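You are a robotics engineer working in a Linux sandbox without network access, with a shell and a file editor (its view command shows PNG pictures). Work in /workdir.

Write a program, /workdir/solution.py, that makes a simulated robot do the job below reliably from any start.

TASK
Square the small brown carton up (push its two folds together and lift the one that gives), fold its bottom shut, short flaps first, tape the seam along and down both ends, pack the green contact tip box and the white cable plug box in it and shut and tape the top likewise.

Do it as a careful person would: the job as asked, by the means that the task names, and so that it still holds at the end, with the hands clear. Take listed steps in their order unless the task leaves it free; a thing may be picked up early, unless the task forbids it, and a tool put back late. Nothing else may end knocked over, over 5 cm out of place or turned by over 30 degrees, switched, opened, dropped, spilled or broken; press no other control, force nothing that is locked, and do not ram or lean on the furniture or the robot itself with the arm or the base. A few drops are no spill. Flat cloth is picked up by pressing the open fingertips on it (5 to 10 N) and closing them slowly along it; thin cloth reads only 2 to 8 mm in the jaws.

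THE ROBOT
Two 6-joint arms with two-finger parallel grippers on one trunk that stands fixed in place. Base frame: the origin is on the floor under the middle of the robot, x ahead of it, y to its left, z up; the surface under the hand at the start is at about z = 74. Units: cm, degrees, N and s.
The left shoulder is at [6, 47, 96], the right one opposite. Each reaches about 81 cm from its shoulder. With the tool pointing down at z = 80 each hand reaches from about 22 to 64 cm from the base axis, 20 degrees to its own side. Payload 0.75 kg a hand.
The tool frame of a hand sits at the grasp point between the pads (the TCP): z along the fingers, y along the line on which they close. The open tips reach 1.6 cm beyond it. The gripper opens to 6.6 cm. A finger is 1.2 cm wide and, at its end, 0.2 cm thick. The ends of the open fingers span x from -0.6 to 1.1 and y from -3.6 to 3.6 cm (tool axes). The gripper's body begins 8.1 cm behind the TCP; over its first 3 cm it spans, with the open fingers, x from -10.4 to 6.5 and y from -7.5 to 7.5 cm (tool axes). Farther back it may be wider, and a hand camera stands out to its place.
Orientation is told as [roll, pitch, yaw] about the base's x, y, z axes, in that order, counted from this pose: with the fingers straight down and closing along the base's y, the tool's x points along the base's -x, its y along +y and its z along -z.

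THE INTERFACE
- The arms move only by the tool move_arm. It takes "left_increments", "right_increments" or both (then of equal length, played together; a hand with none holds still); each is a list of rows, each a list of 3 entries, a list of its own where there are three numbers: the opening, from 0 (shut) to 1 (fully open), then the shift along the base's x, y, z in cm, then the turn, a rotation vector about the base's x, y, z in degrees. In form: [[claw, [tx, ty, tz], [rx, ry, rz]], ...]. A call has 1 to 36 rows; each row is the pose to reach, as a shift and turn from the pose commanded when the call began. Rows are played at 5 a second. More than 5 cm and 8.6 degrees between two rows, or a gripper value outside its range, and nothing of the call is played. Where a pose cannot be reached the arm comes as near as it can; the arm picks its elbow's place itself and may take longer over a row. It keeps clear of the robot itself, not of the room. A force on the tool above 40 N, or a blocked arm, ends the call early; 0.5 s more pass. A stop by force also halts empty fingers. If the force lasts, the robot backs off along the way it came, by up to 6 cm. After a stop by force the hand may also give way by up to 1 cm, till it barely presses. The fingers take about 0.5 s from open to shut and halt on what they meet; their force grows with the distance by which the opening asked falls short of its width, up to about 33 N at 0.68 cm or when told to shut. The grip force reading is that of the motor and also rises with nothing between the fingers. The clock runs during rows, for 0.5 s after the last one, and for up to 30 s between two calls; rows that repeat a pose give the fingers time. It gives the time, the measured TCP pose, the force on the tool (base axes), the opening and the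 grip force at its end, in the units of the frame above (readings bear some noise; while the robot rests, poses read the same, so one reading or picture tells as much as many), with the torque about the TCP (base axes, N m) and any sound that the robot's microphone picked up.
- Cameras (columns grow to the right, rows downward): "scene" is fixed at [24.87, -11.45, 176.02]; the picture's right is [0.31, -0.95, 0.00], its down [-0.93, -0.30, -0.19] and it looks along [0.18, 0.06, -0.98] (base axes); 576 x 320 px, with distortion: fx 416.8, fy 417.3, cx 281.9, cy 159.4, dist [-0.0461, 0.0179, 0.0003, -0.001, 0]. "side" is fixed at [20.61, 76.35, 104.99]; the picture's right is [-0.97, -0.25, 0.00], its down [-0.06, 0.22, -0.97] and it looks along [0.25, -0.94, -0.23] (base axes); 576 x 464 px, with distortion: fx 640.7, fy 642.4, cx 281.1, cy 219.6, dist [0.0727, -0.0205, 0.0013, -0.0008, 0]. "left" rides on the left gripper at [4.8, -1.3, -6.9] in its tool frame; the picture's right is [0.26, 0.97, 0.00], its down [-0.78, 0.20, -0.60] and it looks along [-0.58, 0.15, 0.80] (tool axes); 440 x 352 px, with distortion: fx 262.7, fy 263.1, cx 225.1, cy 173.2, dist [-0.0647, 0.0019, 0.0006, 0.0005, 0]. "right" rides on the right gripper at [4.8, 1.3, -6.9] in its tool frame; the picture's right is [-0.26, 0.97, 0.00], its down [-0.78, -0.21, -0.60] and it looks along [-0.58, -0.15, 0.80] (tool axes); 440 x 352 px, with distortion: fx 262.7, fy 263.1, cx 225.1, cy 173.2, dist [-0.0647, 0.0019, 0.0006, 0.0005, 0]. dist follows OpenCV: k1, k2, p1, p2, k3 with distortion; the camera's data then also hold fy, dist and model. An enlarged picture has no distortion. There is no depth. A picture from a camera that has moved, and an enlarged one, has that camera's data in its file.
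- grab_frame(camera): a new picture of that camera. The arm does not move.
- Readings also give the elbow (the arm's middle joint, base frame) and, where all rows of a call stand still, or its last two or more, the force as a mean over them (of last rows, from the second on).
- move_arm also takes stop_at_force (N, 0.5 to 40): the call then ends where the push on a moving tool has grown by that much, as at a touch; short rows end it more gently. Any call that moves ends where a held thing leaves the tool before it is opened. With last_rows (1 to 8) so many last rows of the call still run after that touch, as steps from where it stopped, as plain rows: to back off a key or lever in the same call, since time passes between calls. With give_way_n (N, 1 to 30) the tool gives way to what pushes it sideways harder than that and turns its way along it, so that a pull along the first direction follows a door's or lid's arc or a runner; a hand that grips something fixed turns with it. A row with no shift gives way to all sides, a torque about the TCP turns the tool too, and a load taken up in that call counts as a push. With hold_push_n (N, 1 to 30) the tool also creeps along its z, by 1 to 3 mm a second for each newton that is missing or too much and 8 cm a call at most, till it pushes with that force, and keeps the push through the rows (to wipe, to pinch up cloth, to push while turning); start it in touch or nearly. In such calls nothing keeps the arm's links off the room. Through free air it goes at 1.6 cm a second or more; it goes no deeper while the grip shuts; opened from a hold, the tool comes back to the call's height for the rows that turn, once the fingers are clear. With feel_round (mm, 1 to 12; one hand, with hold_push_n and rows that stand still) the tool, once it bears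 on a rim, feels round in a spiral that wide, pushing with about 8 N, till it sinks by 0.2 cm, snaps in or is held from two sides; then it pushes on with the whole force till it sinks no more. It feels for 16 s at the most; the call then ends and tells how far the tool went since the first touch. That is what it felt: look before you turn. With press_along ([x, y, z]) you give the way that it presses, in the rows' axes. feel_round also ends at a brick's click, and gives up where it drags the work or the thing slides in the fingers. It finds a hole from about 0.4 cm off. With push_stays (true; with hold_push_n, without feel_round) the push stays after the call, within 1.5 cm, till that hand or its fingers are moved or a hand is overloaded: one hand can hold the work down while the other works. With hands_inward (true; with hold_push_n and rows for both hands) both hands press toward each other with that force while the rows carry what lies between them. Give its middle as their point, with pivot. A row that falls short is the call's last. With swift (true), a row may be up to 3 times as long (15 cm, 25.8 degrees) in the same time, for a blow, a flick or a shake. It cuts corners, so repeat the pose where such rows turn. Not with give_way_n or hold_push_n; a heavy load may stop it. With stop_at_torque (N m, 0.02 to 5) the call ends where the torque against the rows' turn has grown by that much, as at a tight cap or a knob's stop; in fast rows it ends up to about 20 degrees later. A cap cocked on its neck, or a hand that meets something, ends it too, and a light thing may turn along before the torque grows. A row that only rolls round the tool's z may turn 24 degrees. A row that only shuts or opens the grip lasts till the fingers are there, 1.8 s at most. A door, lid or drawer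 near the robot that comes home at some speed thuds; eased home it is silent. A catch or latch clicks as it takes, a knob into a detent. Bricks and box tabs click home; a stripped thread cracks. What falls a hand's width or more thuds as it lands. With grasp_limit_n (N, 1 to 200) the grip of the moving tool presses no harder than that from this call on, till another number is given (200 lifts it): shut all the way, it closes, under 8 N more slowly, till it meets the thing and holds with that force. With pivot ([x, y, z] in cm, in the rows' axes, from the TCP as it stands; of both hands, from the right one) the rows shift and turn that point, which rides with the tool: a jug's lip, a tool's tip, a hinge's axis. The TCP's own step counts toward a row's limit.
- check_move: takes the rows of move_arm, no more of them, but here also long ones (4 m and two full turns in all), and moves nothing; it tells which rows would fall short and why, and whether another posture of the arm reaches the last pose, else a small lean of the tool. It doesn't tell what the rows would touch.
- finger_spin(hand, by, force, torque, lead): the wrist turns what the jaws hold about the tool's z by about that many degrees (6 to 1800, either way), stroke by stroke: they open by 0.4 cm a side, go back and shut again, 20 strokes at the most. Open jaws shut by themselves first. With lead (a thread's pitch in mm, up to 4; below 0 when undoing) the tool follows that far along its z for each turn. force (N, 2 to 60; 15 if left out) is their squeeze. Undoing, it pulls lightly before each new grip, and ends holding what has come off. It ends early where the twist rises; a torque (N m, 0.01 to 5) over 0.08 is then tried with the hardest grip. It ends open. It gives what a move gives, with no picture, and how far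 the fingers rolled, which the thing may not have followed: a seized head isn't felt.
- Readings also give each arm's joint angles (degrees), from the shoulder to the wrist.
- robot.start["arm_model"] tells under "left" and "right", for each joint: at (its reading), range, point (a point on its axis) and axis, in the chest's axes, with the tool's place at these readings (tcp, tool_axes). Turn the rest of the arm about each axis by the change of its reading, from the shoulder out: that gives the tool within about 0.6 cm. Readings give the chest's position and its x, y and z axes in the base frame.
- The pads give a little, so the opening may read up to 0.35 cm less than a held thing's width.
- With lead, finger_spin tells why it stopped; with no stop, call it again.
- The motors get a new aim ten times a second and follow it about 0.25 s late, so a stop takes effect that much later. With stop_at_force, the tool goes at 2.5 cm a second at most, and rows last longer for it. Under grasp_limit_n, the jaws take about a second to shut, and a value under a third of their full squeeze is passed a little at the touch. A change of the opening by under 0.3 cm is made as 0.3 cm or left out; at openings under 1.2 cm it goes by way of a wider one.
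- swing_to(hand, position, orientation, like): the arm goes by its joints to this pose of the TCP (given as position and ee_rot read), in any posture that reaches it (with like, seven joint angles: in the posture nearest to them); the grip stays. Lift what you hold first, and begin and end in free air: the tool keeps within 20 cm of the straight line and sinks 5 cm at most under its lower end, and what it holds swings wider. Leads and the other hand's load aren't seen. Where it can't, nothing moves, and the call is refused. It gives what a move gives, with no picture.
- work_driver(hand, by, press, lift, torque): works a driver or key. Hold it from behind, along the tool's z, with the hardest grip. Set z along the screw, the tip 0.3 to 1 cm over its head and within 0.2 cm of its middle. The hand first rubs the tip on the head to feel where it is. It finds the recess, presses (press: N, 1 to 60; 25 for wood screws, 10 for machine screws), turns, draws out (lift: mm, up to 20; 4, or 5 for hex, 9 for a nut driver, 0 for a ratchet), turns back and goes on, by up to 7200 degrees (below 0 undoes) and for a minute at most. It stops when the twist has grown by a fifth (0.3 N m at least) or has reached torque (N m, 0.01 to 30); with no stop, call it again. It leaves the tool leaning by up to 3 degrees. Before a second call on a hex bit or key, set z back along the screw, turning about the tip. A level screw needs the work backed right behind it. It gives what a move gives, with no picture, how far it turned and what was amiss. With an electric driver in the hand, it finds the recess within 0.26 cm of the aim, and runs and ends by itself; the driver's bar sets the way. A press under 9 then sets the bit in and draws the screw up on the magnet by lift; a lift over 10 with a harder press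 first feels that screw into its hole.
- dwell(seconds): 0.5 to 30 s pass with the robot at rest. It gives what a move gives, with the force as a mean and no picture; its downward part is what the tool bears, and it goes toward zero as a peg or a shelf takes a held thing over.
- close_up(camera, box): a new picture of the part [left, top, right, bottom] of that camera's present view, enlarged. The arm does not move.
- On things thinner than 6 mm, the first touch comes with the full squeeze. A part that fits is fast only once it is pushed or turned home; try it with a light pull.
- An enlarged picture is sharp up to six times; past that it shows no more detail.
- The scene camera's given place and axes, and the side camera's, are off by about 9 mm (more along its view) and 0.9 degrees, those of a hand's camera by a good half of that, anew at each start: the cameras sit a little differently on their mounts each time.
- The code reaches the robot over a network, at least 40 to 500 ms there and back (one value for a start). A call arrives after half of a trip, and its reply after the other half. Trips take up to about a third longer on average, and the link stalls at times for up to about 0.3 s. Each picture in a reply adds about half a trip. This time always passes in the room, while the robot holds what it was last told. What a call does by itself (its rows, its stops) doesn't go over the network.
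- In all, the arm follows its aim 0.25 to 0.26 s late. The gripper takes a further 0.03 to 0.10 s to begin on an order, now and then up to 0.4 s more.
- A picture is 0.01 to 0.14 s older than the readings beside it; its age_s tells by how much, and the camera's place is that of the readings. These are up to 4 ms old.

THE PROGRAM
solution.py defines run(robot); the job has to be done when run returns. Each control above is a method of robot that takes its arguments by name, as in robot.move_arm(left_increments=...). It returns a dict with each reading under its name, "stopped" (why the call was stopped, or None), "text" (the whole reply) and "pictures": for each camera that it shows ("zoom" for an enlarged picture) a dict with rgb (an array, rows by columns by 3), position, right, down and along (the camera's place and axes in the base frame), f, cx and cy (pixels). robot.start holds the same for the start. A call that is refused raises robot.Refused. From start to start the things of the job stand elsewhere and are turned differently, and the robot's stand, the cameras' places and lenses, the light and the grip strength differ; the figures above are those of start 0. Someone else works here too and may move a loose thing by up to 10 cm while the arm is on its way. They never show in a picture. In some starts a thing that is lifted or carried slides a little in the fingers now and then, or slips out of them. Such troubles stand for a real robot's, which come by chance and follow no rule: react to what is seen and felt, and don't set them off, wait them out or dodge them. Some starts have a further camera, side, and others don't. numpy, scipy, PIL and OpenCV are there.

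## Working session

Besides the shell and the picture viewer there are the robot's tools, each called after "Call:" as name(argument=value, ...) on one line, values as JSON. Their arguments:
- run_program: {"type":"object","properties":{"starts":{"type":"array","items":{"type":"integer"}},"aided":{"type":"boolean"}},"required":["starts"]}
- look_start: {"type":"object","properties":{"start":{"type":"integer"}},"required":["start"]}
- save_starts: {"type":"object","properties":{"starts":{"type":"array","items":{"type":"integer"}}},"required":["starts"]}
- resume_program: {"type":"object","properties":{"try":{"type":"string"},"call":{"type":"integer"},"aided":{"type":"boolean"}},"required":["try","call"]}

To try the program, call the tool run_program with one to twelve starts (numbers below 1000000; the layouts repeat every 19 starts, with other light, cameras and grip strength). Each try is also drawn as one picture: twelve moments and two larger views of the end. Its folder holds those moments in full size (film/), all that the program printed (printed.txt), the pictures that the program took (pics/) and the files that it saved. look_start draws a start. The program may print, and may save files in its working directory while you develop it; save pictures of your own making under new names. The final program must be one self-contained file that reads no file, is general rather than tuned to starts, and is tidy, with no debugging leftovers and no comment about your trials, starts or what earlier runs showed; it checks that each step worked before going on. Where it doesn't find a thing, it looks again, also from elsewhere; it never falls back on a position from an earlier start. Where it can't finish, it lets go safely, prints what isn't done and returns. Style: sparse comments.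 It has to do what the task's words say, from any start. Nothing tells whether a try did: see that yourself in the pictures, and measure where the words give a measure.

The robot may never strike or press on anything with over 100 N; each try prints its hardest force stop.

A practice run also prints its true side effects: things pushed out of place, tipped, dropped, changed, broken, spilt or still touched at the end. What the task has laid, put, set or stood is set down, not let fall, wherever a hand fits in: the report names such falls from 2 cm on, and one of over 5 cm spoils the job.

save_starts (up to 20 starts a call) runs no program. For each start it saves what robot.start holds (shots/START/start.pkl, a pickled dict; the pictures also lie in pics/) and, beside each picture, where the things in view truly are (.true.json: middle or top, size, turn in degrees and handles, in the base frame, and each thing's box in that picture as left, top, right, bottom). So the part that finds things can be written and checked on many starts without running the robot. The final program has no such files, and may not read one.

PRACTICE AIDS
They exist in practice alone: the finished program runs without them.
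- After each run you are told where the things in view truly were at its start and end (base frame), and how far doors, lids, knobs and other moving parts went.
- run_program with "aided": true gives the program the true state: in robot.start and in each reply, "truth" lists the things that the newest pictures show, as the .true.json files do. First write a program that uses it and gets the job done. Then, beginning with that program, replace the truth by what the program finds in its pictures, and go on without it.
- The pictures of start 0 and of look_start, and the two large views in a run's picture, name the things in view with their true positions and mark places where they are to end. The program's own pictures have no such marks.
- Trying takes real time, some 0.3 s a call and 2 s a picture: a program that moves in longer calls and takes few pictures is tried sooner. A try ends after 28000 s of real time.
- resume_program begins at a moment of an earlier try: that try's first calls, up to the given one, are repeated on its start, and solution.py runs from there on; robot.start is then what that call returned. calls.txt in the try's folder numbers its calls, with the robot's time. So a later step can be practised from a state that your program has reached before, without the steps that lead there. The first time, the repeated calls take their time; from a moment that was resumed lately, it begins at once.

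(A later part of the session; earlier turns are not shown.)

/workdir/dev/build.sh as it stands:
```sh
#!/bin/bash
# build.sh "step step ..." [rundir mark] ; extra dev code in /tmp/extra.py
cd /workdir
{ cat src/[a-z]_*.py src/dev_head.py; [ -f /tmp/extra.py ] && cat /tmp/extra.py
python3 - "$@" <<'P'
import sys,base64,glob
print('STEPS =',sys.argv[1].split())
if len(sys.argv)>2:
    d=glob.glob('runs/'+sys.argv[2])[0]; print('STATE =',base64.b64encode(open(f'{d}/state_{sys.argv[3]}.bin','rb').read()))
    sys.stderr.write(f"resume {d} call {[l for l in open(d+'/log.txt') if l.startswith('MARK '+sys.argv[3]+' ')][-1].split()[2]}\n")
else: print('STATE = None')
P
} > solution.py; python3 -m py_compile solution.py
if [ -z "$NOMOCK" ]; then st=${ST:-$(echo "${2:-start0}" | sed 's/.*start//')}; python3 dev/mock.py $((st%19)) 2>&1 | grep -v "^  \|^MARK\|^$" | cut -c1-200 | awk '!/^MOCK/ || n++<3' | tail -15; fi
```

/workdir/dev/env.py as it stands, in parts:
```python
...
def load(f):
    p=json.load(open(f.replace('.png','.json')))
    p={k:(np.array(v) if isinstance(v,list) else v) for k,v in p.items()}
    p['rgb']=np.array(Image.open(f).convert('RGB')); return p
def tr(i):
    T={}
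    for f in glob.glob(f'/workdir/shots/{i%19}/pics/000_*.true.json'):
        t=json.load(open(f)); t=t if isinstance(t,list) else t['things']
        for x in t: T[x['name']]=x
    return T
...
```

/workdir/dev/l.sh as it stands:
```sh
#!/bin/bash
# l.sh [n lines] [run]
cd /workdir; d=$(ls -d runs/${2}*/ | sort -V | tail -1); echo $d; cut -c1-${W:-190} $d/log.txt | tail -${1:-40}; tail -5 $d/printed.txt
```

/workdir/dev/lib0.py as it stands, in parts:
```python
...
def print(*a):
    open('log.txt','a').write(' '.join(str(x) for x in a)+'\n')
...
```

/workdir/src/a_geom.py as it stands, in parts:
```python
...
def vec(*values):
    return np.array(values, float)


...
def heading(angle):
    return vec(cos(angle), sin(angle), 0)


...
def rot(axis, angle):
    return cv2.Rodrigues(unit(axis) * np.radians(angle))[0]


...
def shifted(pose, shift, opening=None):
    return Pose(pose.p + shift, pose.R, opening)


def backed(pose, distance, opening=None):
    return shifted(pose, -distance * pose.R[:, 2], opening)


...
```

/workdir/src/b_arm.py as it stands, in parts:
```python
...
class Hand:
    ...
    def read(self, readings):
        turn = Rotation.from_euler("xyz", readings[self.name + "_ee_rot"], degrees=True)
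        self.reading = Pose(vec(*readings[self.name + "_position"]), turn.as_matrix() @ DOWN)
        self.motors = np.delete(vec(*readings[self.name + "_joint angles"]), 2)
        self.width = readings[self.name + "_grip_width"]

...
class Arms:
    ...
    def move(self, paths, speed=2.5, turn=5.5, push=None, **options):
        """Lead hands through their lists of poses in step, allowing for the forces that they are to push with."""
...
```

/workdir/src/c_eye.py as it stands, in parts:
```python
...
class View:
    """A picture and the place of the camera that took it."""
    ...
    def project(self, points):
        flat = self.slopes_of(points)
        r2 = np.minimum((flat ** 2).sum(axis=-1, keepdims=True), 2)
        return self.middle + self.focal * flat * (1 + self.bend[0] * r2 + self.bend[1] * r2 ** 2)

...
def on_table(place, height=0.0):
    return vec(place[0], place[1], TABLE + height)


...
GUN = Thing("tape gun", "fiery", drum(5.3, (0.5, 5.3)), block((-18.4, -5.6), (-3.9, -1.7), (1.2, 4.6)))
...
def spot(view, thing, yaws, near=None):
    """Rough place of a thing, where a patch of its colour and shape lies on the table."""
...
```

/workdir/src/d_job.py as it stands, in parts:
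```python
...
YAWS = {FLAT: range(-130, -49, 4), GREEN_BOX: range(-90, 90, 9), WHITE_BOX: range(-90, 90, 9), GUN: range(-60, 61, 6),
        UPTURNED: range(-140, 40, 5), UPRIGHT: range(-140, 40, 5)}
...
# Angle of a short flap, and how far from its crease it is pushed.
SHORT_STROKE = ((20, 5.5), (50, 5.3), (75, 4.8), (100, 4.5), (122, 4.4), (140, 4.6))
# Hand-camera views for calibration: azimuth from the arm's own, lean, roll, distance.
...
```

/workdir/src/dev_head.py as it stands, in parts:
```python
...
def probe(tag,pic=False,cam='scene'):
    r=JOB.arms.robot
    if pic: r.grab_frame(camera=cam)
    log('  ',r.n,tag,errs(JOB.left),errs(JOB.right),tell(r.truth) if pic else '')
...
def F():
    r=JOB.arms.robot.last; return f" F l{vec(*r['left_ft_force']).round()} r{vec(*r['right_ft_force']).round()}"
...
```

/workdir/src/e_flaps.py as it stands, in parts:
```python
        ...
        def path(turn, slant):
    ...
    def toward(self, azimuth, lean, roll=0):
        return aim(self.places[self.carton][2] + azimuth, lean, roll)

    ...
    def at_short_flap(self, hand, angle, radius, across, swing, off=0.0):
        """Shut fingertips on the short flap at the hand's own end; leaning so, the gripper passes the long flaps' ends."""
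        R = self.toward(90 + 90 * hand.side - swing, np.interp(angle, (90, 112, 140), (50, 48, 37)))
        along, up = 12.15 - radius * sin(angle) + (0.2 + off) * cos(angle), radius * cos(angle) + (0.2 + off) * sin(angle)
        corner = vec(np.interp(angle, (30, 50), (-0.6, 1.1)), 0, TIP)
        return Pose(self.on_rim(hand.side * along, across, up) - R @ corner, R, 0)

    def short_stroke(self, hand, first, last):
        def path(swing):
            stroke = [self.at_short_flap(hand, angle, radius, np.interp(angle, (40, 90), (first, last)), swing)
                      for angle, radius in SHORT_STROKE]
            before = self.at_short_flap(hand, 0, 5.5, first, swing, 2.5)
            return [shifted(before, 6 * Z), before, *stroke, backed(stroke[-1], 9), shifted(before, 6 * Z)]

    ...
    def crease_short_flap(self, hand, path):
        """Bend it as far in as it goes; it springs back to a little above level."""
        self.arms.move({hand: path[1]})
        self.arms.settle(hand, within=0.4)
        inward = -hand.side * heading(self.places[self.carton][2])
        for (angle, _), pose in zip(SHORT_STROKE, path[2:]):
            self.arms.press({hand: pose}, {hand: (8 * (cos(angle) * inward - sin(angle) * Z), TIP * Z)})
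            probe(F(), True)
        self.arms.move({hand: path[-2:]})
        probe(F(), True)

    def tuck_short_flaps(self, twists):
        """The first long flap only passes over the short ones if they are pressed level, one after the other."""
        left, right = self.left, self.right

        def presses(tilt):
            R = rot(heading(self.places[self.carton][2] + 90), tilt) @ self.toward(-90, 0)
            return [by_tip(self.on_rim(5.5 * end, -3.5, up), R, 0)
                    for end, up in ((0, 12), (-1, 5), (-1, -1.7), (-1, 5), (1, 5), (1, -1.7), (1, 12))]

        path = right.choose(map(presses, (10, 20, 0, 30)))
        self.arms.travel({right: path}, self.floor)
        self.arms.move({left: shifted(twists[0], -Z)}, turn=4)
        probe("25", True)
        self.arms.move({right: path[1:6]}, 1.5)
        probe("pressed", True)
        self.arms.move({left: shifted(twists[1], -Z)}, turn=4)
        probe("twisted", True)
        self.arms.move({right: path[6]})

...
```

```bash
cd /workdir && ls runs/037_start0 runs/036_start0 | head -30; for r in 034 035 036 037; do echo == $r; cut -c1-230 runs/${r}_start0/log.txt 2>/dev/null | tail -22; done
```

```text
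runs/036_start0:
arm.pkl
calls.txt
film
film.png
log.txt
pics
printed.txt
solution.py

runs/037_start0:
calls.txt
film
film.png
log.txt
pics
printed.txt
solution.py
== 034
(-4, 2.2, -15) roller [-4.53 -0.53  1.52] pitch 13 tilt -2.8 yaw 0.1 N [-0.95  3.25  2.96] w 2.17
  >> ['heard: rip']
(-2, 2.2, -20) roller [-2.81 -0.04  1.49] pitch 18 tilt -0.9 yaw 0.4 N [-1.07  0.49  5.36] w 2.17
  >> ['heard: rip']
(0, 2.6, -20) roller [-0.69  0.11  1.49] pitch 18 tilt 0.1 yaw 0.3 N [-1.72  0.98  2.85] w 2.17
(2, 3.0, -20) roller [1.24 0.15 1.49] pitch 18 tilt 0.3 yaw 0.2 N [-0.77  0.65  1.31] w 2.17
(4, 3.4, -20) roller [3.56 0.06 1.54] pitch 18 tilt 0.4 yaw -0.4 N [-0.87  1.47 -0.39] w 2.17
(6, 2.6, -20) roller [5.28 0.1  1.49] pitch 18 tilt 0.2 yaw 0.1 N [-2.24  0.28  2.51] w 2.17
  >> ['heard: snap, rip']
(8, 2.2, -20) roller [ 5.07 -0.06  1.53] pitch 21 tilt 0.2 yaw -0.9 N [-5.83  3.02  4.48] w 2.17
(9, 2.5, -35) roller [2.83 0.33 3.03] pitch 44 tilt 2.3 yaw -2.9 N [-11.32   0.25   3.24] w 2.35
  >> ['heard: rip']
(10, 2.5, -50) roller [8.79 0.61 1.49] pitch 49 tilt 1.2 yaw 0.4 N [-0.73 -0.4   4.92] w 2.17
(11, 2, -55) roller [9.27 0.33 1.61] pitch 56 tilt 0.3 yaw -0.4 N [-0.98 -0.3   5.98] w 2.17
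  >> ['heard: rip']
(13, 2, -55) roller [11.4  -0.05  1.45] pitch 56 tilt 0.2 yaw 0.2 N [-1.14 -0.38  5.62] w 2.17
[ 0.   -0.11  0.  ] [-0.85  0.    1.76]
MARK edge 208 {"left": [[48.0097, -0.7229, 91.7106], [[-0.085625, 0.994522, 0.059955], [0.814665, 0.104528, -0.570434], [-0.573576, 0.0, -0.819152]], 0], "right": [[27.1194, 14.2182, 108.1361], [[0.18588, -0.374753, 0.9083], [-0.8
== 035
(14, 3, -56) roller [13.22  0.32  0.81] pitch 54 tilt 1.1 yaw 0.2 N [-0.52 -0.1   0.88] w 2.17
(13.5, 4, -58) roller [13.    0.16  1.5 ] pitch 56 tilt 0.2 yaw -0.5 N [ 0.24 -0.94  1.69] w 2.17
(12.5, 3.5, -58) roller [12.83  0.09  0.75] pitch 58 tilt 0.3 yaw 0.8 N [5.47 1.45 6.09] w 2.17
(11.7, 2.5, -58) roller [12.78  0.21  0.72] pitch 57 tilt 0.1 yaw 1.3 N [ 8.7  -0.16  9.31] w 2.17
(11.7, 1, -58) roller [12.71  0.33  0.84] pitch 57 tilt -0.8 yaw -0.0 N [-2.02  9.25  8.24] w 2.17
(11.7, -0.5, -58) roller [12.67  0.13  0.87] pitch 58 tilt -0.9 yaw -0.4 N [ 8.81 -0.1  14.12] w 2.17
[ 0.   -0.85  0.  ] [-0.85  0.    0.88]
MARK down 220 {"left": [[48.0097, -0.7229, 91.7106], [[-0.085625, 0.994522, 0.059955], [0.814665, 0.104528, -0.570434], [-0.573576, 0.0, -0.819152]], 0], "right": [[28.1251, 14.23, 104.9388], [[0.189306, -0.329684, 0.924917], [-0.
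(13, -0.5, -48) roller [13.71  0.62 -0.78] pitch 47 tilt 2.2 yaw -1.3 N [ 6.57  3.86 14.25] w 2.2
  >> ['heard: snap']
(14, -0.5, -38) roller [13.56  0.95 -4.78] pitch 38 tilt 5.3 yaw -3.9 N [ 2.73 -1.4  -1.11] w 2.17
(15, -0.5, -28) roller [14.45  0.93 -4.53] pitch 28 tilt 6.3 yaw -2.3 N [ 2.18 -1.67 -1.39] w 2.17
(16, -0.5, -18) roller [15.5   0.72 -4.43] pitch 17 tilt 6.4 yaw -1.4 N [ 2.   -2.51 -0.35] w 2.17
(18, -0.5, -8) roller [17.52  0.88 -4.4 ] pitch 7 tilt 7.2 yaw -0.2 N [ 3.11 -2.31 -1.59] w 2.17
(20, -0.5, 2) roller [19.27  0.65 -4.22] pitch -2 tilt 6.9 yaw 0.6 N [ 1.35 -0.39 -1.22] w 2.17
(22, -1, 5) roller [21.02  0.45 -3.78] pitch -6 tilt 6.1 yaw 0.2 N [ 0.09 -0.44 -1.09] w 2.17
== 036
  IK? right (6, 'jump', array([ 24., -41., 140.,  -2.,  18., -39.]), array([ 16., -41., 138.,  25.,  23., -66.]))
  IK? right (7, 'jump', array([ 11., -28., 128.,  39.,  19., -42.]), array([ 16., -29., 125.,  17.,  21., -16.]))
  IK? right (7, 'jump', array([ 15., -47., 143.,  -2.,  19., -39.]), array([ 20., -46., 143., -30.,  19., -12.]))
== 037
(12, 1.4, -56, 0, -4) e[ 0.07  0.02 -0.61] roller [11.44  0.1   1.55] pitch 59 tilt 1.1 yaw 0.9 N [ 0.26 -0.77  8.32] w 2.2
(14.2, 0.5, -56, 0, 0) e[ 0.09  0.01 -0.14] roller [14.33 -0.02  0.3 ] pitch 56 tilt 0.2 yaw 0.4 N [ 0.52 -0.95  1.5 ] w 2.17
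(14.2, -1.5, -56, 0, 0) e[ 0.03 -0.03  0.25] roller [14.11 -0.2  -1.13] pitch 56 tilt -0.7 yaw 0.0 N [-2.78  3.   -0.79] w 2.17
  >> ['heard: rip']
(13.5, -1.5, -56, -4.5, 0) e[-2.   -1.47 -1.58] roller [13.43 -0.16 -4.73] pitch 48 tilt 0.6 yaw -5.8 N [ 7.11 -0.72 -1.48] w 2.35
  >> ['heard: snap']
(13.5, -3.5, -56, -4.5, 0) e[-2.56 -1.6  -0.65] roller [13.51  0.24 -6.05] pitch 46 tilt 0.7 yaw -8.6 N [ 2.89 -1.34 -1.02] w 2.44
(13.5, -5.5, -56, -4.5, 0) e[-2.54 -1.56 -0.39] roller [13.44  0.46 -7.73] pitch 46 tilt 0.8 yaw -9.9 N [-0.53  1.56  0.76] w 2.44
MARK down 221 {"left": [[48.0097, -0.7229, 91.7106], [[-0.085625, 0.994522, 0.059955], [0.814665, 0.104528, -0.570434], [-0.573576, 0.0, -0.819152]], 0], "right": [[29.3634, 14.5218, 101.338], [[0.177838, -0.304761, 0.935679], [-0
(13.6, -5, -48, 0, 0) e[ 0.23  0.04 -1.66] roller [16.47  1.82 -7.9 ] pitch 38 tilt 2.9 yaw -7.1 N [ 1.83 -1.6  -1.77] w 2.44
(13.8, -5, -40, 0, 0) e[ 0.05 -0.17 -1.55] roller [16.2   0.95 -7.25] pitch 31 tilt 2.6 yaw -3.2 N [ 2.36 -1.27 -1.32] w 2.41
(14.5, -5, -32, 0, 0) e[ 0.12 -0.09 -1.51] roller [16.57  0.48 -6.72] pitch 25 tilt 1.5 yaw -1.3 N [ 2.29 -1.69 -1.49] w 2.35
(15, -5, -24, 0, 0) e[-0.03 -0.18 -1.34] roller [16.34 -0.34 -6.11] pitch 18 tilt -0.5 yaw 0.4 N [ 2.07 -2.41 -0.48] w 2.32
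(16, -5, -16, 0, 0) e[ 0.12 -0.17 -1.19] roller [17.   -0.36 -5.64] pitch 12 tilt -0.8 yaw 1.3 N [ 3.23 -2.03 -1.35] w 2.29
(17, -5, -8, 0, 0) e[ 0.25 -0.09 -0.86] roller [18.13 -0.39 -5.  ] pitch 3 tilt -1.1 yaw 1.4 N [ 1.85 -1.07 -0.24] w 2.29
(19, -5, 0, 0, 0) e[ 0.23 -0.03 -0.61] roller [19.49 -0.31 -4.53] pitch -3 tilt -1.1 yaw 1.2 N [ 1.32 -1.05 -0.07] w 2.23
(22, -5, 0, 0, 0) e[ 0.04  0.09 -0.02] roller [21.68 -1.09 -4.13] pitch -1 tilt -3.8 yaw 1.4 N [-0.78  1.5   0.08] w 2.2
```

```bash
cd /workdir && cat dev/lib1.py | cut -c1-260
```

```text
def gun(p,s,phi,al=36,pu=-8.8):
    "tool pose for roller centre p, travel s; phi = top-surface normal angle in gun frame (-45: handle leads)"
    Rg=aim(0,al); pg=V(pu-10.35,-2.8+6.1,-0.4)
    w=np.cross(Z,s); Gm=rot(w,-phi)@np.column_stack([-Z,-s,w])
    return (p+Gm@pg,Gm@Rg,0)
GS=('B','T','W','shirt','cloth','box','leaflet','inside')
def iks(h,p,R):
    q=ik(h,p,R)
    if q is None: return []
    o=q.copy(); o[3]+=180; o[4]*=-1; o[5]+=180; o[[3,5]]=(o[[3,5]]+180)%360-180
    return [x for x in (q,o) if (x>LIM[:,0]).all() and (x<LIM[:,1]).all()]
def swing(b,h,p,R,k=0):
    q=iks(h,p,R)[k]
    r=b.call('swing_to',hand=h,position=[float(x) for x in p],orientation=[float(x) for x in to_rpy(R)],like=[float(x) for x in np.insert(q,2,0)])
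    if r['stopped']: print('  swing stopped',r['stopped'])
    b.cmd[h][0],b.cmd[h][1]=np.array(p,float),R
def dense(ps,v=2.0,w=5.0):
    o=[ps[0][:2]]
    for A,B in zip(ps,ps[1:]):
        d=Rot.from_matrix(B[1]@A[1].T).as_rotvec(); m=max(1,int(np.ceil(max(np.linalg.norm(B[0]-A[0])/v,np.degrees(np.linalg.norm(d))/w))))
        o+=[(A[0]+(B[0]-A[0])*i/m,Rot.from_rotvec(d*i/m).as_matrix()@A[1]) for i in range(1,m+1)]
    return o
def branches(h,ps):
    ps=dense(ps); out=[]
    for k,q in enumerate(iks(h,*ps[0])):
        Q=[q]
        for p,R in ps[1:]:
            q=ik(h,p,R,q)
            if q is None: break
            Q.append(q)
        else:
            Q=np.array(Q); m=min((Q-LIM[:,0]).min(),(LIM[:,1]-Q).min())
            out.append((round(m),round(np.abs(Q[:,4]).min()),k,Q))
    return sorted(out,key=lambda t:-t[0])
def clamp(c,a,ang,half=12.2,ka=30,off=V(0,0,0),g=1):
    az=np.degrees(np.arctan2(a[1],a[0])); M=rot(-a,ang); o={}
    for h,s in (('left',-1),('right',1)):
        R=M@aim(az+(180 if s>0 else 0),90-ka); o[h]=(c+M@off+s*a*half-1.6*R[:,2],R,g)
    return o
def pinch(c,a,ang,d=11.3,lean=72,g=0,half=11.9,dz=0):
    az=np.degrees(np.arctan2(a[1],a[0]))+90; M=rot(-a,ang)
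    return {h:(c+M@(-hd(az)*d+Z*dz)+s*a*half,M@aim(az,lean),g) for h,s in (('left',-1),('right',1))}
def both(W): return {h:[w[h] for w in W] for h in HANDS}
def pinch(c,a,ang,r=6.3,lean=72,g=0,sp=20,dz=0,roll=0,back=0):
    az=np.degrees(np.arctan2(a[1],a[0]))+90; M=rot(-a,ang); o={}
    for h,s in (('left',-1),('right',1)):
        f=az+s*sp; R=aim(f,lean,roll)
        o[h]=(c+M@(-hd(az)*5+s*a*11.9-hd(f)*r+Z*dz-R[:,2]*back),M@R,g)
    return o
def flapgrip(c,M,psi=30,r=7.2,g=0,back=0,s=1,dy=0):
    "carton centre c, M = turn from lying pose (tube along +x, bottom at -x)"
    R=frame(V(np.cos(np.radians(psi)),s*np.sin(np.radians(psi)),0),x=-s*Y)
    return (c+M@(V(-5-r,dy,8.7)-R[:,2]*back),M@R,g)
def cstate(b):
    T=b.T; c=V(*T['inside']['top']) if 'inside' in T else None
    y=T['c']['yaw']; f=V(*T['c']['centre'])
    if c is None: c=f+8.65*hd(y+90)
    c[2]=f[2]+5.05
    return c,y
def gunpath(c,az,p0=3,p1=-52,dn=5):
    s=hd(az); E=12.3
    P=[(-E-4,-dn,p0),(-E-1.2,-dn,p0),(-E-1.2,0,p0),(-E,1.2,p0),(-E+6,1.2,-20),(-E+14,1.2,-40),(E,1.2,p1),(E+1.2,0,p1),(E+1.2,-dn,p1),(E+1.2,-dn,-20)]
    return [gun(c+s*a+Z*z,s,ph) for a,z,ph in P]
def gun(p,s,phi,al=40,pu=-8.8,roll=180):
    Rg=aim(0,al,roll); pg=V(pu-10.35,-2.8+6.1,-0.4)
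    w=np.cross(Z,s); Gm=rot(w,-phi)@np.column_stack([-Z,-s,w])
    return (p+Gm@pg,Gm@Rg,0)
def sw(b,h,ps,tag=''):
    r=branches(h,ps); print(tag,h,[x[:3] for x in r]); swing(b,h,*ps[0][:2],r[0][2])
def gun(p,s,phi,al=25,pu=-8.0,roll=180,pw=-0.9):
    Rg=aim(0,al,roll); pg=V(pu-10.35,-2.8+6.1,pw)
    w=np.cross(Z,s); Gm=rot(w,-phi)@np.column_stack([-Z,-s,w])
    return (p+Gm@pg,Gm@Rg,0)
def gt(b,tag='',c=None,s=None,al=25):
    g=[x for n,x in things(b).items() if 'gun' in n]
    o=[x for n,x in things(b).items() if 'tape' in n and 'gun' not in n]
    if o: print(tag,o)
    if not g: return
    g=g[0]; C=V(*g['centre']); H=V(*g['handles'][0]); G=b.ori('right')@aim(0,al,180).T
    d=V(9.35,1.65,0.1)
    r=np.cross(unit(G@d),unit(C-H)); G2=Rot.from_rotvec(r).as_matrix()@G
    P=H+G2@V(23.15,-3.3,0)
    if c is not None: P=np.array([s,np.cross(Z,s),Z])@(P-c)
    print(tag,'dev',np.round(G.T@np.degrees(r),1),'roller',P)
    return P
def jac(h,q):
    p,R=fk(h,q)[:2]; J=np.zeros((6,6))
    for i in range(6):
        d=np.zeros(6); d[i]=0.01; p2,R2=fk(h,q+d)[:2]
        J[:3,i]=(p2-p)/100/np.radians(0.01); J[3:,i]=rvec(R2@R.T)/0.01
    return J
def Jw(h,q):
    w=fk(h,q)[3]; J=np.zeros((3,3))
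    for i in range(3):
        d=np.zeros(6); d[i]=.01; J[:,i]=(fk(h,q+d)[3]-w)/100/np.radians(.01)
    return J
def ext(b,h,q0):
    q=joints(b.r,h); J=Jw(h,q); sg=np.clip((q-q0)[:3]/0.3,-1,1)
    return b.force(h)+np.linalg.solve(J.T,V(.12,.85,.8)*sg+V(0,-.2,-.05))
def gpose(b,al=25):
    g=[x for n,x in things(b).items() if 'gun' in n][0]
    C=V(*g['centre']); H=V(*g['handles'][0]); G=b.ori('right')@aim(0,al,180).T; d=V(9.35,1.65,0.1)
    from scipy.optimize import least_squares
    def f(x):
        M=Rot.from_rotvec(x).as_matrix()@G; e=[*((M@d-(C-H))/0.06),(np.degrees(np.arccos(M[2,2]))-g['tilt'])/0.4,*(G.T@x/V(.02,.2,.2))]
        k=np.hypot(M[0,0],M[1,0]); e.append(k*((np.degrees(np.arctan2(M[1,0],M[0,0]))-g['yaw']+180)%360-180)/0.4)
        return e
    M=Rot.from_rotvec(least_squares(f,np.zeros(3)).x).as_matrix()@G
    return H+M@V(23.15,-3.3,0),M
def gshow(b,tag,c,s,q0):
    P,M=gpose(b); F=np.column_stack([s,np.cross(Z,s),Z]); P=F.T@(P-c); M=F.T@M
    print(tag,'roller',P,'pitch %.0f tilt %.1f yaw %.1f'%(np.degrees(np.arctan2(-M[0,0],-M[2,0])),np.degrees(M[2,2]),np.degrees(-M[0,2])),'N',F.T@ext(b,'right',q0)+4*Z,'w',b.r['right_grip_width'])
    return P,M
COMP=V(1.3,.62,.33,1.25,.68,2.5); FRIC=V(.25,.95,.62,.37,.42,.37)
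GT=aim(0,25,180).T
GUNW=(4.5,GT@V(8.4,.6,.2)); ROLLER=GT@V(18.35,-3.3,.9)
def qnow(b,h): return ik(h,b.pos(h),b.ori(h),joints(b.r,h))
def mv(b,v=2.5,w=7.0,load=None,push=None,at=None,n=None,kw={},**ways):
    "desired waypoints from the measured pose; push = force applied by the tool at tool point at"
    rows={}
    for h,t in ways.items():
        t=t if isinstance(t,list) else [t]
        q=qnow(b,h); cur=(b.pos(h),b.ori(h)); out=[]; g=b.cmd[h][2]
        def bend(q):
            R=fk(h,q)[1]; W=np.zeros(6)
            if load and h=='right': W+=np.r_[Z*load[0],np.cross(R@load[1]/100,Z*load[0])]
            if push is not None: W+=np.r_[push,np.cross(R@(V(0,0,1.6) if at is None else at)/100,push)]
            return COMP*(jac(h,q).T@W)
        z=np.clip((ik(h,*b.cmd[h][:2],q)-q-bend(q))/FRIC,-1,1)
        for x in t:
            p,R=x[:2]; g=x[2] if len(x)>2 else g
            d=Rot.from_matrix(R@cur[1].T).as_rotvec(); m=n or max(2,int(np.ceil(max(np.linalg.norm(p-cur[0])/v,np.degrees(np.linalg.norm(d))/w))))
            for i in range(1,m+1):
                q2=ik(h,cur[0]+(p-cur[0])*i/m,Rot.from_rotvec(d*i/m).as_matrix()@cur[1],q)
                z=np.clip(z+(q2-q)/0.12,-1,1); q=q2
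                out.append((*fk(h,q+FRIC*z+bend(q))[:2],g))
            cur=(p,R)
        o=[]; last=b.cmd[h]
        for x in out:
            for y in dense([last,x],4.5,8)[1:]: o.append((*y,x[2]))
            last=x
        rows[h]=o
    return b.play(rows,**kw)
```

```bash
cd /workdir && python3 - <<'P'
p='src/e_flaps.py'; s=open(p).read()
s=s.replace("R = self.toward(90 + 90 * hand.side - swing, np.interp(angle, (90, 112, 140), (50, 48, 37)))","R = self.toward(90 + 90 * hand.side - swing, 48)")
s=s.replace("return [shifted(before, 6 * Z), before, *stroke, backed(stroke[-1], 9), shifted(before, 6 * Z)]","return [shifted(before, 6 * Z), before, *stroke, stroke[-1], backed(stroke[-1], 9), shifted(before, 6 * Z)]")
old=s[s.index("        inward = -hand.side"):s.index("    def tuck_short_flaps")]
s=s.replace(old,'''        self.arms.move({hand: path[2:5]}, 1.2)
        probe(F(), True)
        self.arms.move({hand: path[5:-2]}, 1.2)
        probe(F(), True)
        self.arms.move({hand: path[-2:]})
        probe(F(), True)

''')
open(p,'w').write(s)
p='src/d_job.py'; s=open(p).read()
s=s.replace("(75, 4.8), (100, 4.5), (122, 4.4), (140, 4.6))","(75, 4.6), (95, 4.2), (115, 4.7), (132, 5.8))")
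open(p,'w').write(s)
P
dev/build.sh "crease_left_flap crease_flaps fold_long_flaps" 061_start0 brace
```

```text
== 0 rows 696resume runs/061_start0 call 167
```

Call:
resume_program(try="061_start0", call=167, aided=true)

```text
start 0: the program ran to its end; ended at 434 s after 82 calls; force stops 0; side effects: sp carton back bottom is still touched; sp carton front bottom is still touched; picture: runs/064_start0/film.png
truly, at the start (base frame, cm): small brown carton middle [46.1, -7.1, 74.2], turned -90.0 degrees; green contact tip box middle [40.8, 17.8, 75.7], turned 77.0 degrees; small brown carton inside top [41.7, -7.1, 82.8], turned -90.0 degrees; white cable plug box middle [56.5, 21.0, 76.2], turned -20.0 degrees; small brown carton left bottom flap middle [37.1, -3.7, 74.9], turned to 0.0 degrees (shut 90.0, open 0.0); small brown carton left wall middle [46.1, -3.6, 74.9], turned to 2.0 degrees (shut 90.0, open 0.0); small brown carton front bottom flap middle [36.8, -7.2, 74.2], turned to 0.0 degrees (shut 90.0, open 0.0); small brown carton back bottom flap middle [36.9, -24.2, 75.2], turned to 0.0 degrees (shut 90.0, open 0.0); small brown carton left top flap middle [55.1, -3.5, 74.9], turned to 0.0 degrees (shut 90.0, open 0.0); folded orange t-shirt middle [51.0, 46.6, 76.9], turned -89.0 degrees; folded orange t-shirt middle [51.6, 45.8, 74.9], turned -91.0 degrees; small brown carton back wall middle [46.3, -24.1, 75.2], turned to 178.0 degrees (shut 90.0, open 0.0); small brown carton front top flap middle [55.5, -7.1, 74.2], turned to 0.0 degrees (shut 90.0, open 0.0)
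truly, at the end (base frame, cm): small brown carton middle [43.1, -11.2, 87.6], turned 109.0 degrees; green contact tip box middle [35.4, 23.9, 75.7], turned 77.0 degrees; small brown carton inside top [34.9, -14.0, 92.1], turned 109.0 degrees; white cable plug box middle [53.0, 21.6, 76.2], turned -14.0 degrees; small brown carton right bottom flap middle [32.2, -6.4, 92.3], turned to 90.0 degrees (shut 90.0, open 0.0); small brown carton front bottom flap middle [39.0, -12.6, 92.7], turned to 90.3 degrees (shut 90.0, open 0.0); small brown carton back bottom flap middle [30.6, -15.1, 92.7], turned to 90.3 degrees (shut 90.0, open 0.0); small brown carton right wall middle [30.9, -2.3, 87.6], turned to 88.8 degrees (shut 90.0, open 0.0); small brown carton left bottom flap middle [37.4, -21.2, 92.3], turned to 90.0 degrees (shut 90.0, open 0.0); small brown carton back wall middle [26.5, -16.4, 87.6], turned to 91.2 degrees (shut 90.0, open 0.0); small brown carton right top flap middle [30.9, -2.3, 78.6], turned to -0.0 degrees (shut 90.0, open 0.0); small brown carton left wall middle [38.7, -25.4, 87.6], turned to 88.8 degrees (shut 90.0, open 0.0); small brown carton front top flap middle [43.3, -11.1, 78.3], turned to -2.4 degrees (shut 90.0, open 0.0); small brown carton back top flap middle [26.7, -16.4, 78.3], turned to 2.8 degrees (shut 90.0, open 0.0); small brown carton left top flap middle [38.7, -25.4, 78.6], turned to 0.0 degrees (shut 90.0, open 0.0); carton leaflet middle [75.2, -23.2, 87.3], turned -93.0 degrees
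truly, parts that move: small brown carton left bottom flap turns from 90 (shut) to 0 (open) degrees: 0 at the start, 0 to 119.4 on the way, 90 at the end; small brown carton left wall turns from 90 (shut) to 0 (open) degrees: 2 at the start, 2 to 92.2 on the way, 88.8 at the end; small brown carton front bottom flap turns from 90 (shut) to 0 (open) degrees: 0 at the start, -0.6 to 90.3 on the way, 90.3 at the end; small brown carton back bottom flap turns from 90 (shut) to 0 (open) degrees: 0 at the start, -4.3 to 90.3 on the way, 90.3 at the end; small brown carton left top flap turns from 90 (shut) to 0 (open) degrees: 0 at the start, 0 to 0 on the way, 0 at the end; small brown carton back wall turns from 90 (shut) to 0 (open) degrees: 178 at the start, 87.8 to 178 on the way, 91.2 at the end; small brown carton front top flap turns from 90 (shut) to 0 (open) degrees: 0 at the start, -2.4 to 1.6 on the way, -2.4 at the end; small brown carton right bottom flap turns from 90 (shut) to 0 (open) degrees: 25.1 at the start, 25.1 to 114.2 on the way, 90 at the end
```

```bash
cd /workdir && W=200 dev/l.sh 50
```

```text
runs/064_start0/
  see 170 carto 2 None near [ 38. -16. -67.   4.   0.   0.  -1.] 
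  see 171 carto 3 [ 37.8 -15.9 -65.7   5.5  -3.8   0.    1.1] [-0.5 -0.7 -0.7]
   176  F l[-2.  4.  9.] r[ 7. -3. -2.] l[0.1  0.07 1.15] r[0.17 0.2  0.68] W84.7 backB:-4 c:[46.6, -12.5, 87.6] y115.0 t90 leftB:2 rightB:56
   178  F l[ 1. -1.  4.] r[ 6. -0. -2.] l[ 0.14 -0.27  0.59] r[0.14 0.26 0.75] W88.2 c:[45.5, -10.9, 87.6] y113.0 t90 rightB:114
   180  F l[ 0.  0. -4.] r[ 4.  1. -2.] l[0.23 0.06 0.12] r[0.09 0.26 0.77] W87.6 c:[44.9, -8.6, 87.6] y113.0 t90 rightB:60
MARK crease_left_flap 181
  see 185 carto 2 [ 37.  -12.2 -67.9   2.5   0.2   0.    3.1] [ 0.2 -0.6 -0.9]
  see 189 carto 1 None near [ 37. -12. -68.   3.   0.   0.   3.] 
  see 190 carto 2 [ 36.9 -12.3 -67.8   2.5   0.1  -0.    3.2] [ 0.1 -0.6 -0.8]
   193 pinched 0.23 l[ 0.05 -0.07 -0.26] r[-0.18  0.18  0.87] W87.3 c:[44.9, -8.7, 87.7] y113.0 t90 rightB:60
   198  F l[-4.  5.  2.] r[11.  0.  4.] l[-0.02 -0.26 -0.22] r[ 0.81 -0.46  0.99] W87.8 backT:3 c:[44.2, -9.1, 87.6] y109.0 t90 leftB:53 rightB:60
   200  F l[ 0. -2. -0.] r[2. 2. 7.] l[-0.13 -0.48 -0.26] r[-0.05  0.15  0.77] W88.9 c:[44.3, -9.3, 87.6] y111.0 t90 frontT:2 leftB:119 rightB:60
   202  F l[-0. -1.  2.] r[-7. -1. -2.] l[-0.11 -0.48 -0.2 ] r[ 0.29 -0.25  0.44] W91.0 c:[44.6, -9.1, 87.6] y112.0 t90 leftB:62 rightB:60
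   207 25 l[0.36 0.03 1.2 ] r[-0.03  0.04 -0.27] W89.8 backT:3 c:[44.1, -9.0, 87.7] y118.0 t90 frontB:5 leftB:62 rightB:60
   209 pressed l[-0.18 -0.27  1.06] r[-0.31  0.7   0.08] W92.1 backT:2 c:[44.2, -9.0, 87.6] y117.0 t90 frontB:14 leftB:98 rightB:88
   211 twisted l[-0.24 -0.51  1.26] r[-0.32  0.61 -0.11] W92.1 c:[44.2, -9.0, 87.6] y117.0 t90 frontB:31 leftB:99 rightB:88
   214 twisted l[-0.02 -0.    1.01] r[ 0.17 -0.25 -0.08] W92.1 c:[44.4, -9.1, 88.1] y113.0 t91 frontB:68 leftB:88 rightB:89
   218 let go l[ 0.02  0.02 -0.38] r[ 0.18 -0.24  0.1 ] W92.1 c:[44.6, -8.7, 87.6] y113.0 t90 frontB:34 leftB:82 rightB:88
  see 223 carto 1 None near [ 37. -12. -68.   3.  35.   0.  86.] 
  see 224 carto 2 [ 36.7 -12.8 -67.3  -1.9  37.    0.   86. ] [-0.1 -0.4 -0.3]
   229 pinched 0.26 l[-0.47  0.13 -0.31] r[-0.43  0.27 -0.01] W92.1 c:[44.2, -8.9, 87.6] y113.0 t90 frontB:33 leftB:82 rightB:88
   231 twisted l[-0.21 -0.16  0.96] r[-0.46  0.33 -0.03] W89.3 backB:70 c:[44.5, -12.0, 87.7] y104.0 t90 frontB:26 leftB:88 rightB:89
   235 let go l[-0.28 -0.06 -0.1 ] r[-0.46  0.33 -0.03] W89.6 backB:34 c:[44.0, -11.9, 87.6] y103.0 t90 frontB:27 leftB:85 rightB:86
MARK crease_flaps 235
  see 241 carto 2 None near [ 37. -13. -67.  -2.  37.  35.  86.] 
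  see 242 carto 3 [ 35.4 -14.1 -77.1  -0.   23.4  33.7  87.3] [-0.1 -0.3 -0.1]
  see 245 carto 2 [ 35.5 -13.7 -77.4   1.3  26.5  33.7  88.4] [-0.   0.1 -0.4]
   249 shut F l[ 0.  1. 40.] r[ 1.  1. -4.] l[ 0.32 -0.07  0.51] r[ 0.05 -0.1  -0.05] W88.8 backB:90 backT:3 c:[43.1, -11.2, 87.6] y109.0 t90 frontB:90 frontT:-2 leftB:90 rightB:90
MARK fold_long_flaps 249
```

```bash
cd /workdir && cat > /tmp/t.py <<'P'
exec(open('/workdir/dev/env.py').read())
ims=[]
for i in (0,3,7,11,14,17):
    s=pickle.load(open(f'/workdir/shots/{i}/start.pkl','rb')); v=View(s['pictures']['scene']); g=tr(i).get('red tape gun')
    if not g: print(i,'no gun'); continue
    c=vec(*g['centre'])+rot(Z,g['yaw'])@vec(3.45,1.07,0); p=vec(c[0],c[1],g['yaw'])
    px=v.project(on_table(p)-5*heading(p[2])); print(i,p,px,spot(v,GUN,YAWS[GUN]))
fs=sorted(glob.glob('/workdir/runs/05*/loc_*.pkl'))+sorted(glob.glob('/workdir/runs/04*/loc_*.pkl'))
print([f for f in fs if pickle.load(open(f,'rb'))[0]=='tape gun'][:5])
P
python3 /tmp/t.py; grep -h "tape " runs/04*/log.txt | head -20
```

```text
0 no gun
3 no gun
7 [ 56.41 -46.45  10.  ] [223.06  49.41] [ 56.   -46.33   6.  ]
11 no gun
14 [ 54.25 -59.52  18.  ] [276.6   38.16] [70. 31. 30.]
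17 [ 55.58 -56.85 -10.  ] [420.02 139.29] [ 55.33 -56.67 -12.  ]
[]
  see 40 tape  None near [ 49.33 -53.67   6.  ] 
  see 42 tape  [ 48.99 -53.38   7.37] [-0.38 -0.52 -0.63]
  see 41 tape  None near [ 52.   -68.67 -12.  ] 
  see 43 tape  None near [ 50.67 -66.     0.  ] 
  see 45 tape  None near [79.67  0.67 24.  ] 
  see 47 tape  [ 51.58 -68.16  -8.53] [-0.48 -0.3  -1.53]
  see 41 tape  None near [ 59. -61. -18.] 
  see 43 tape  [ 58.52 -59.66 -12.78] [ 0.22 -0.12  0.22]
```

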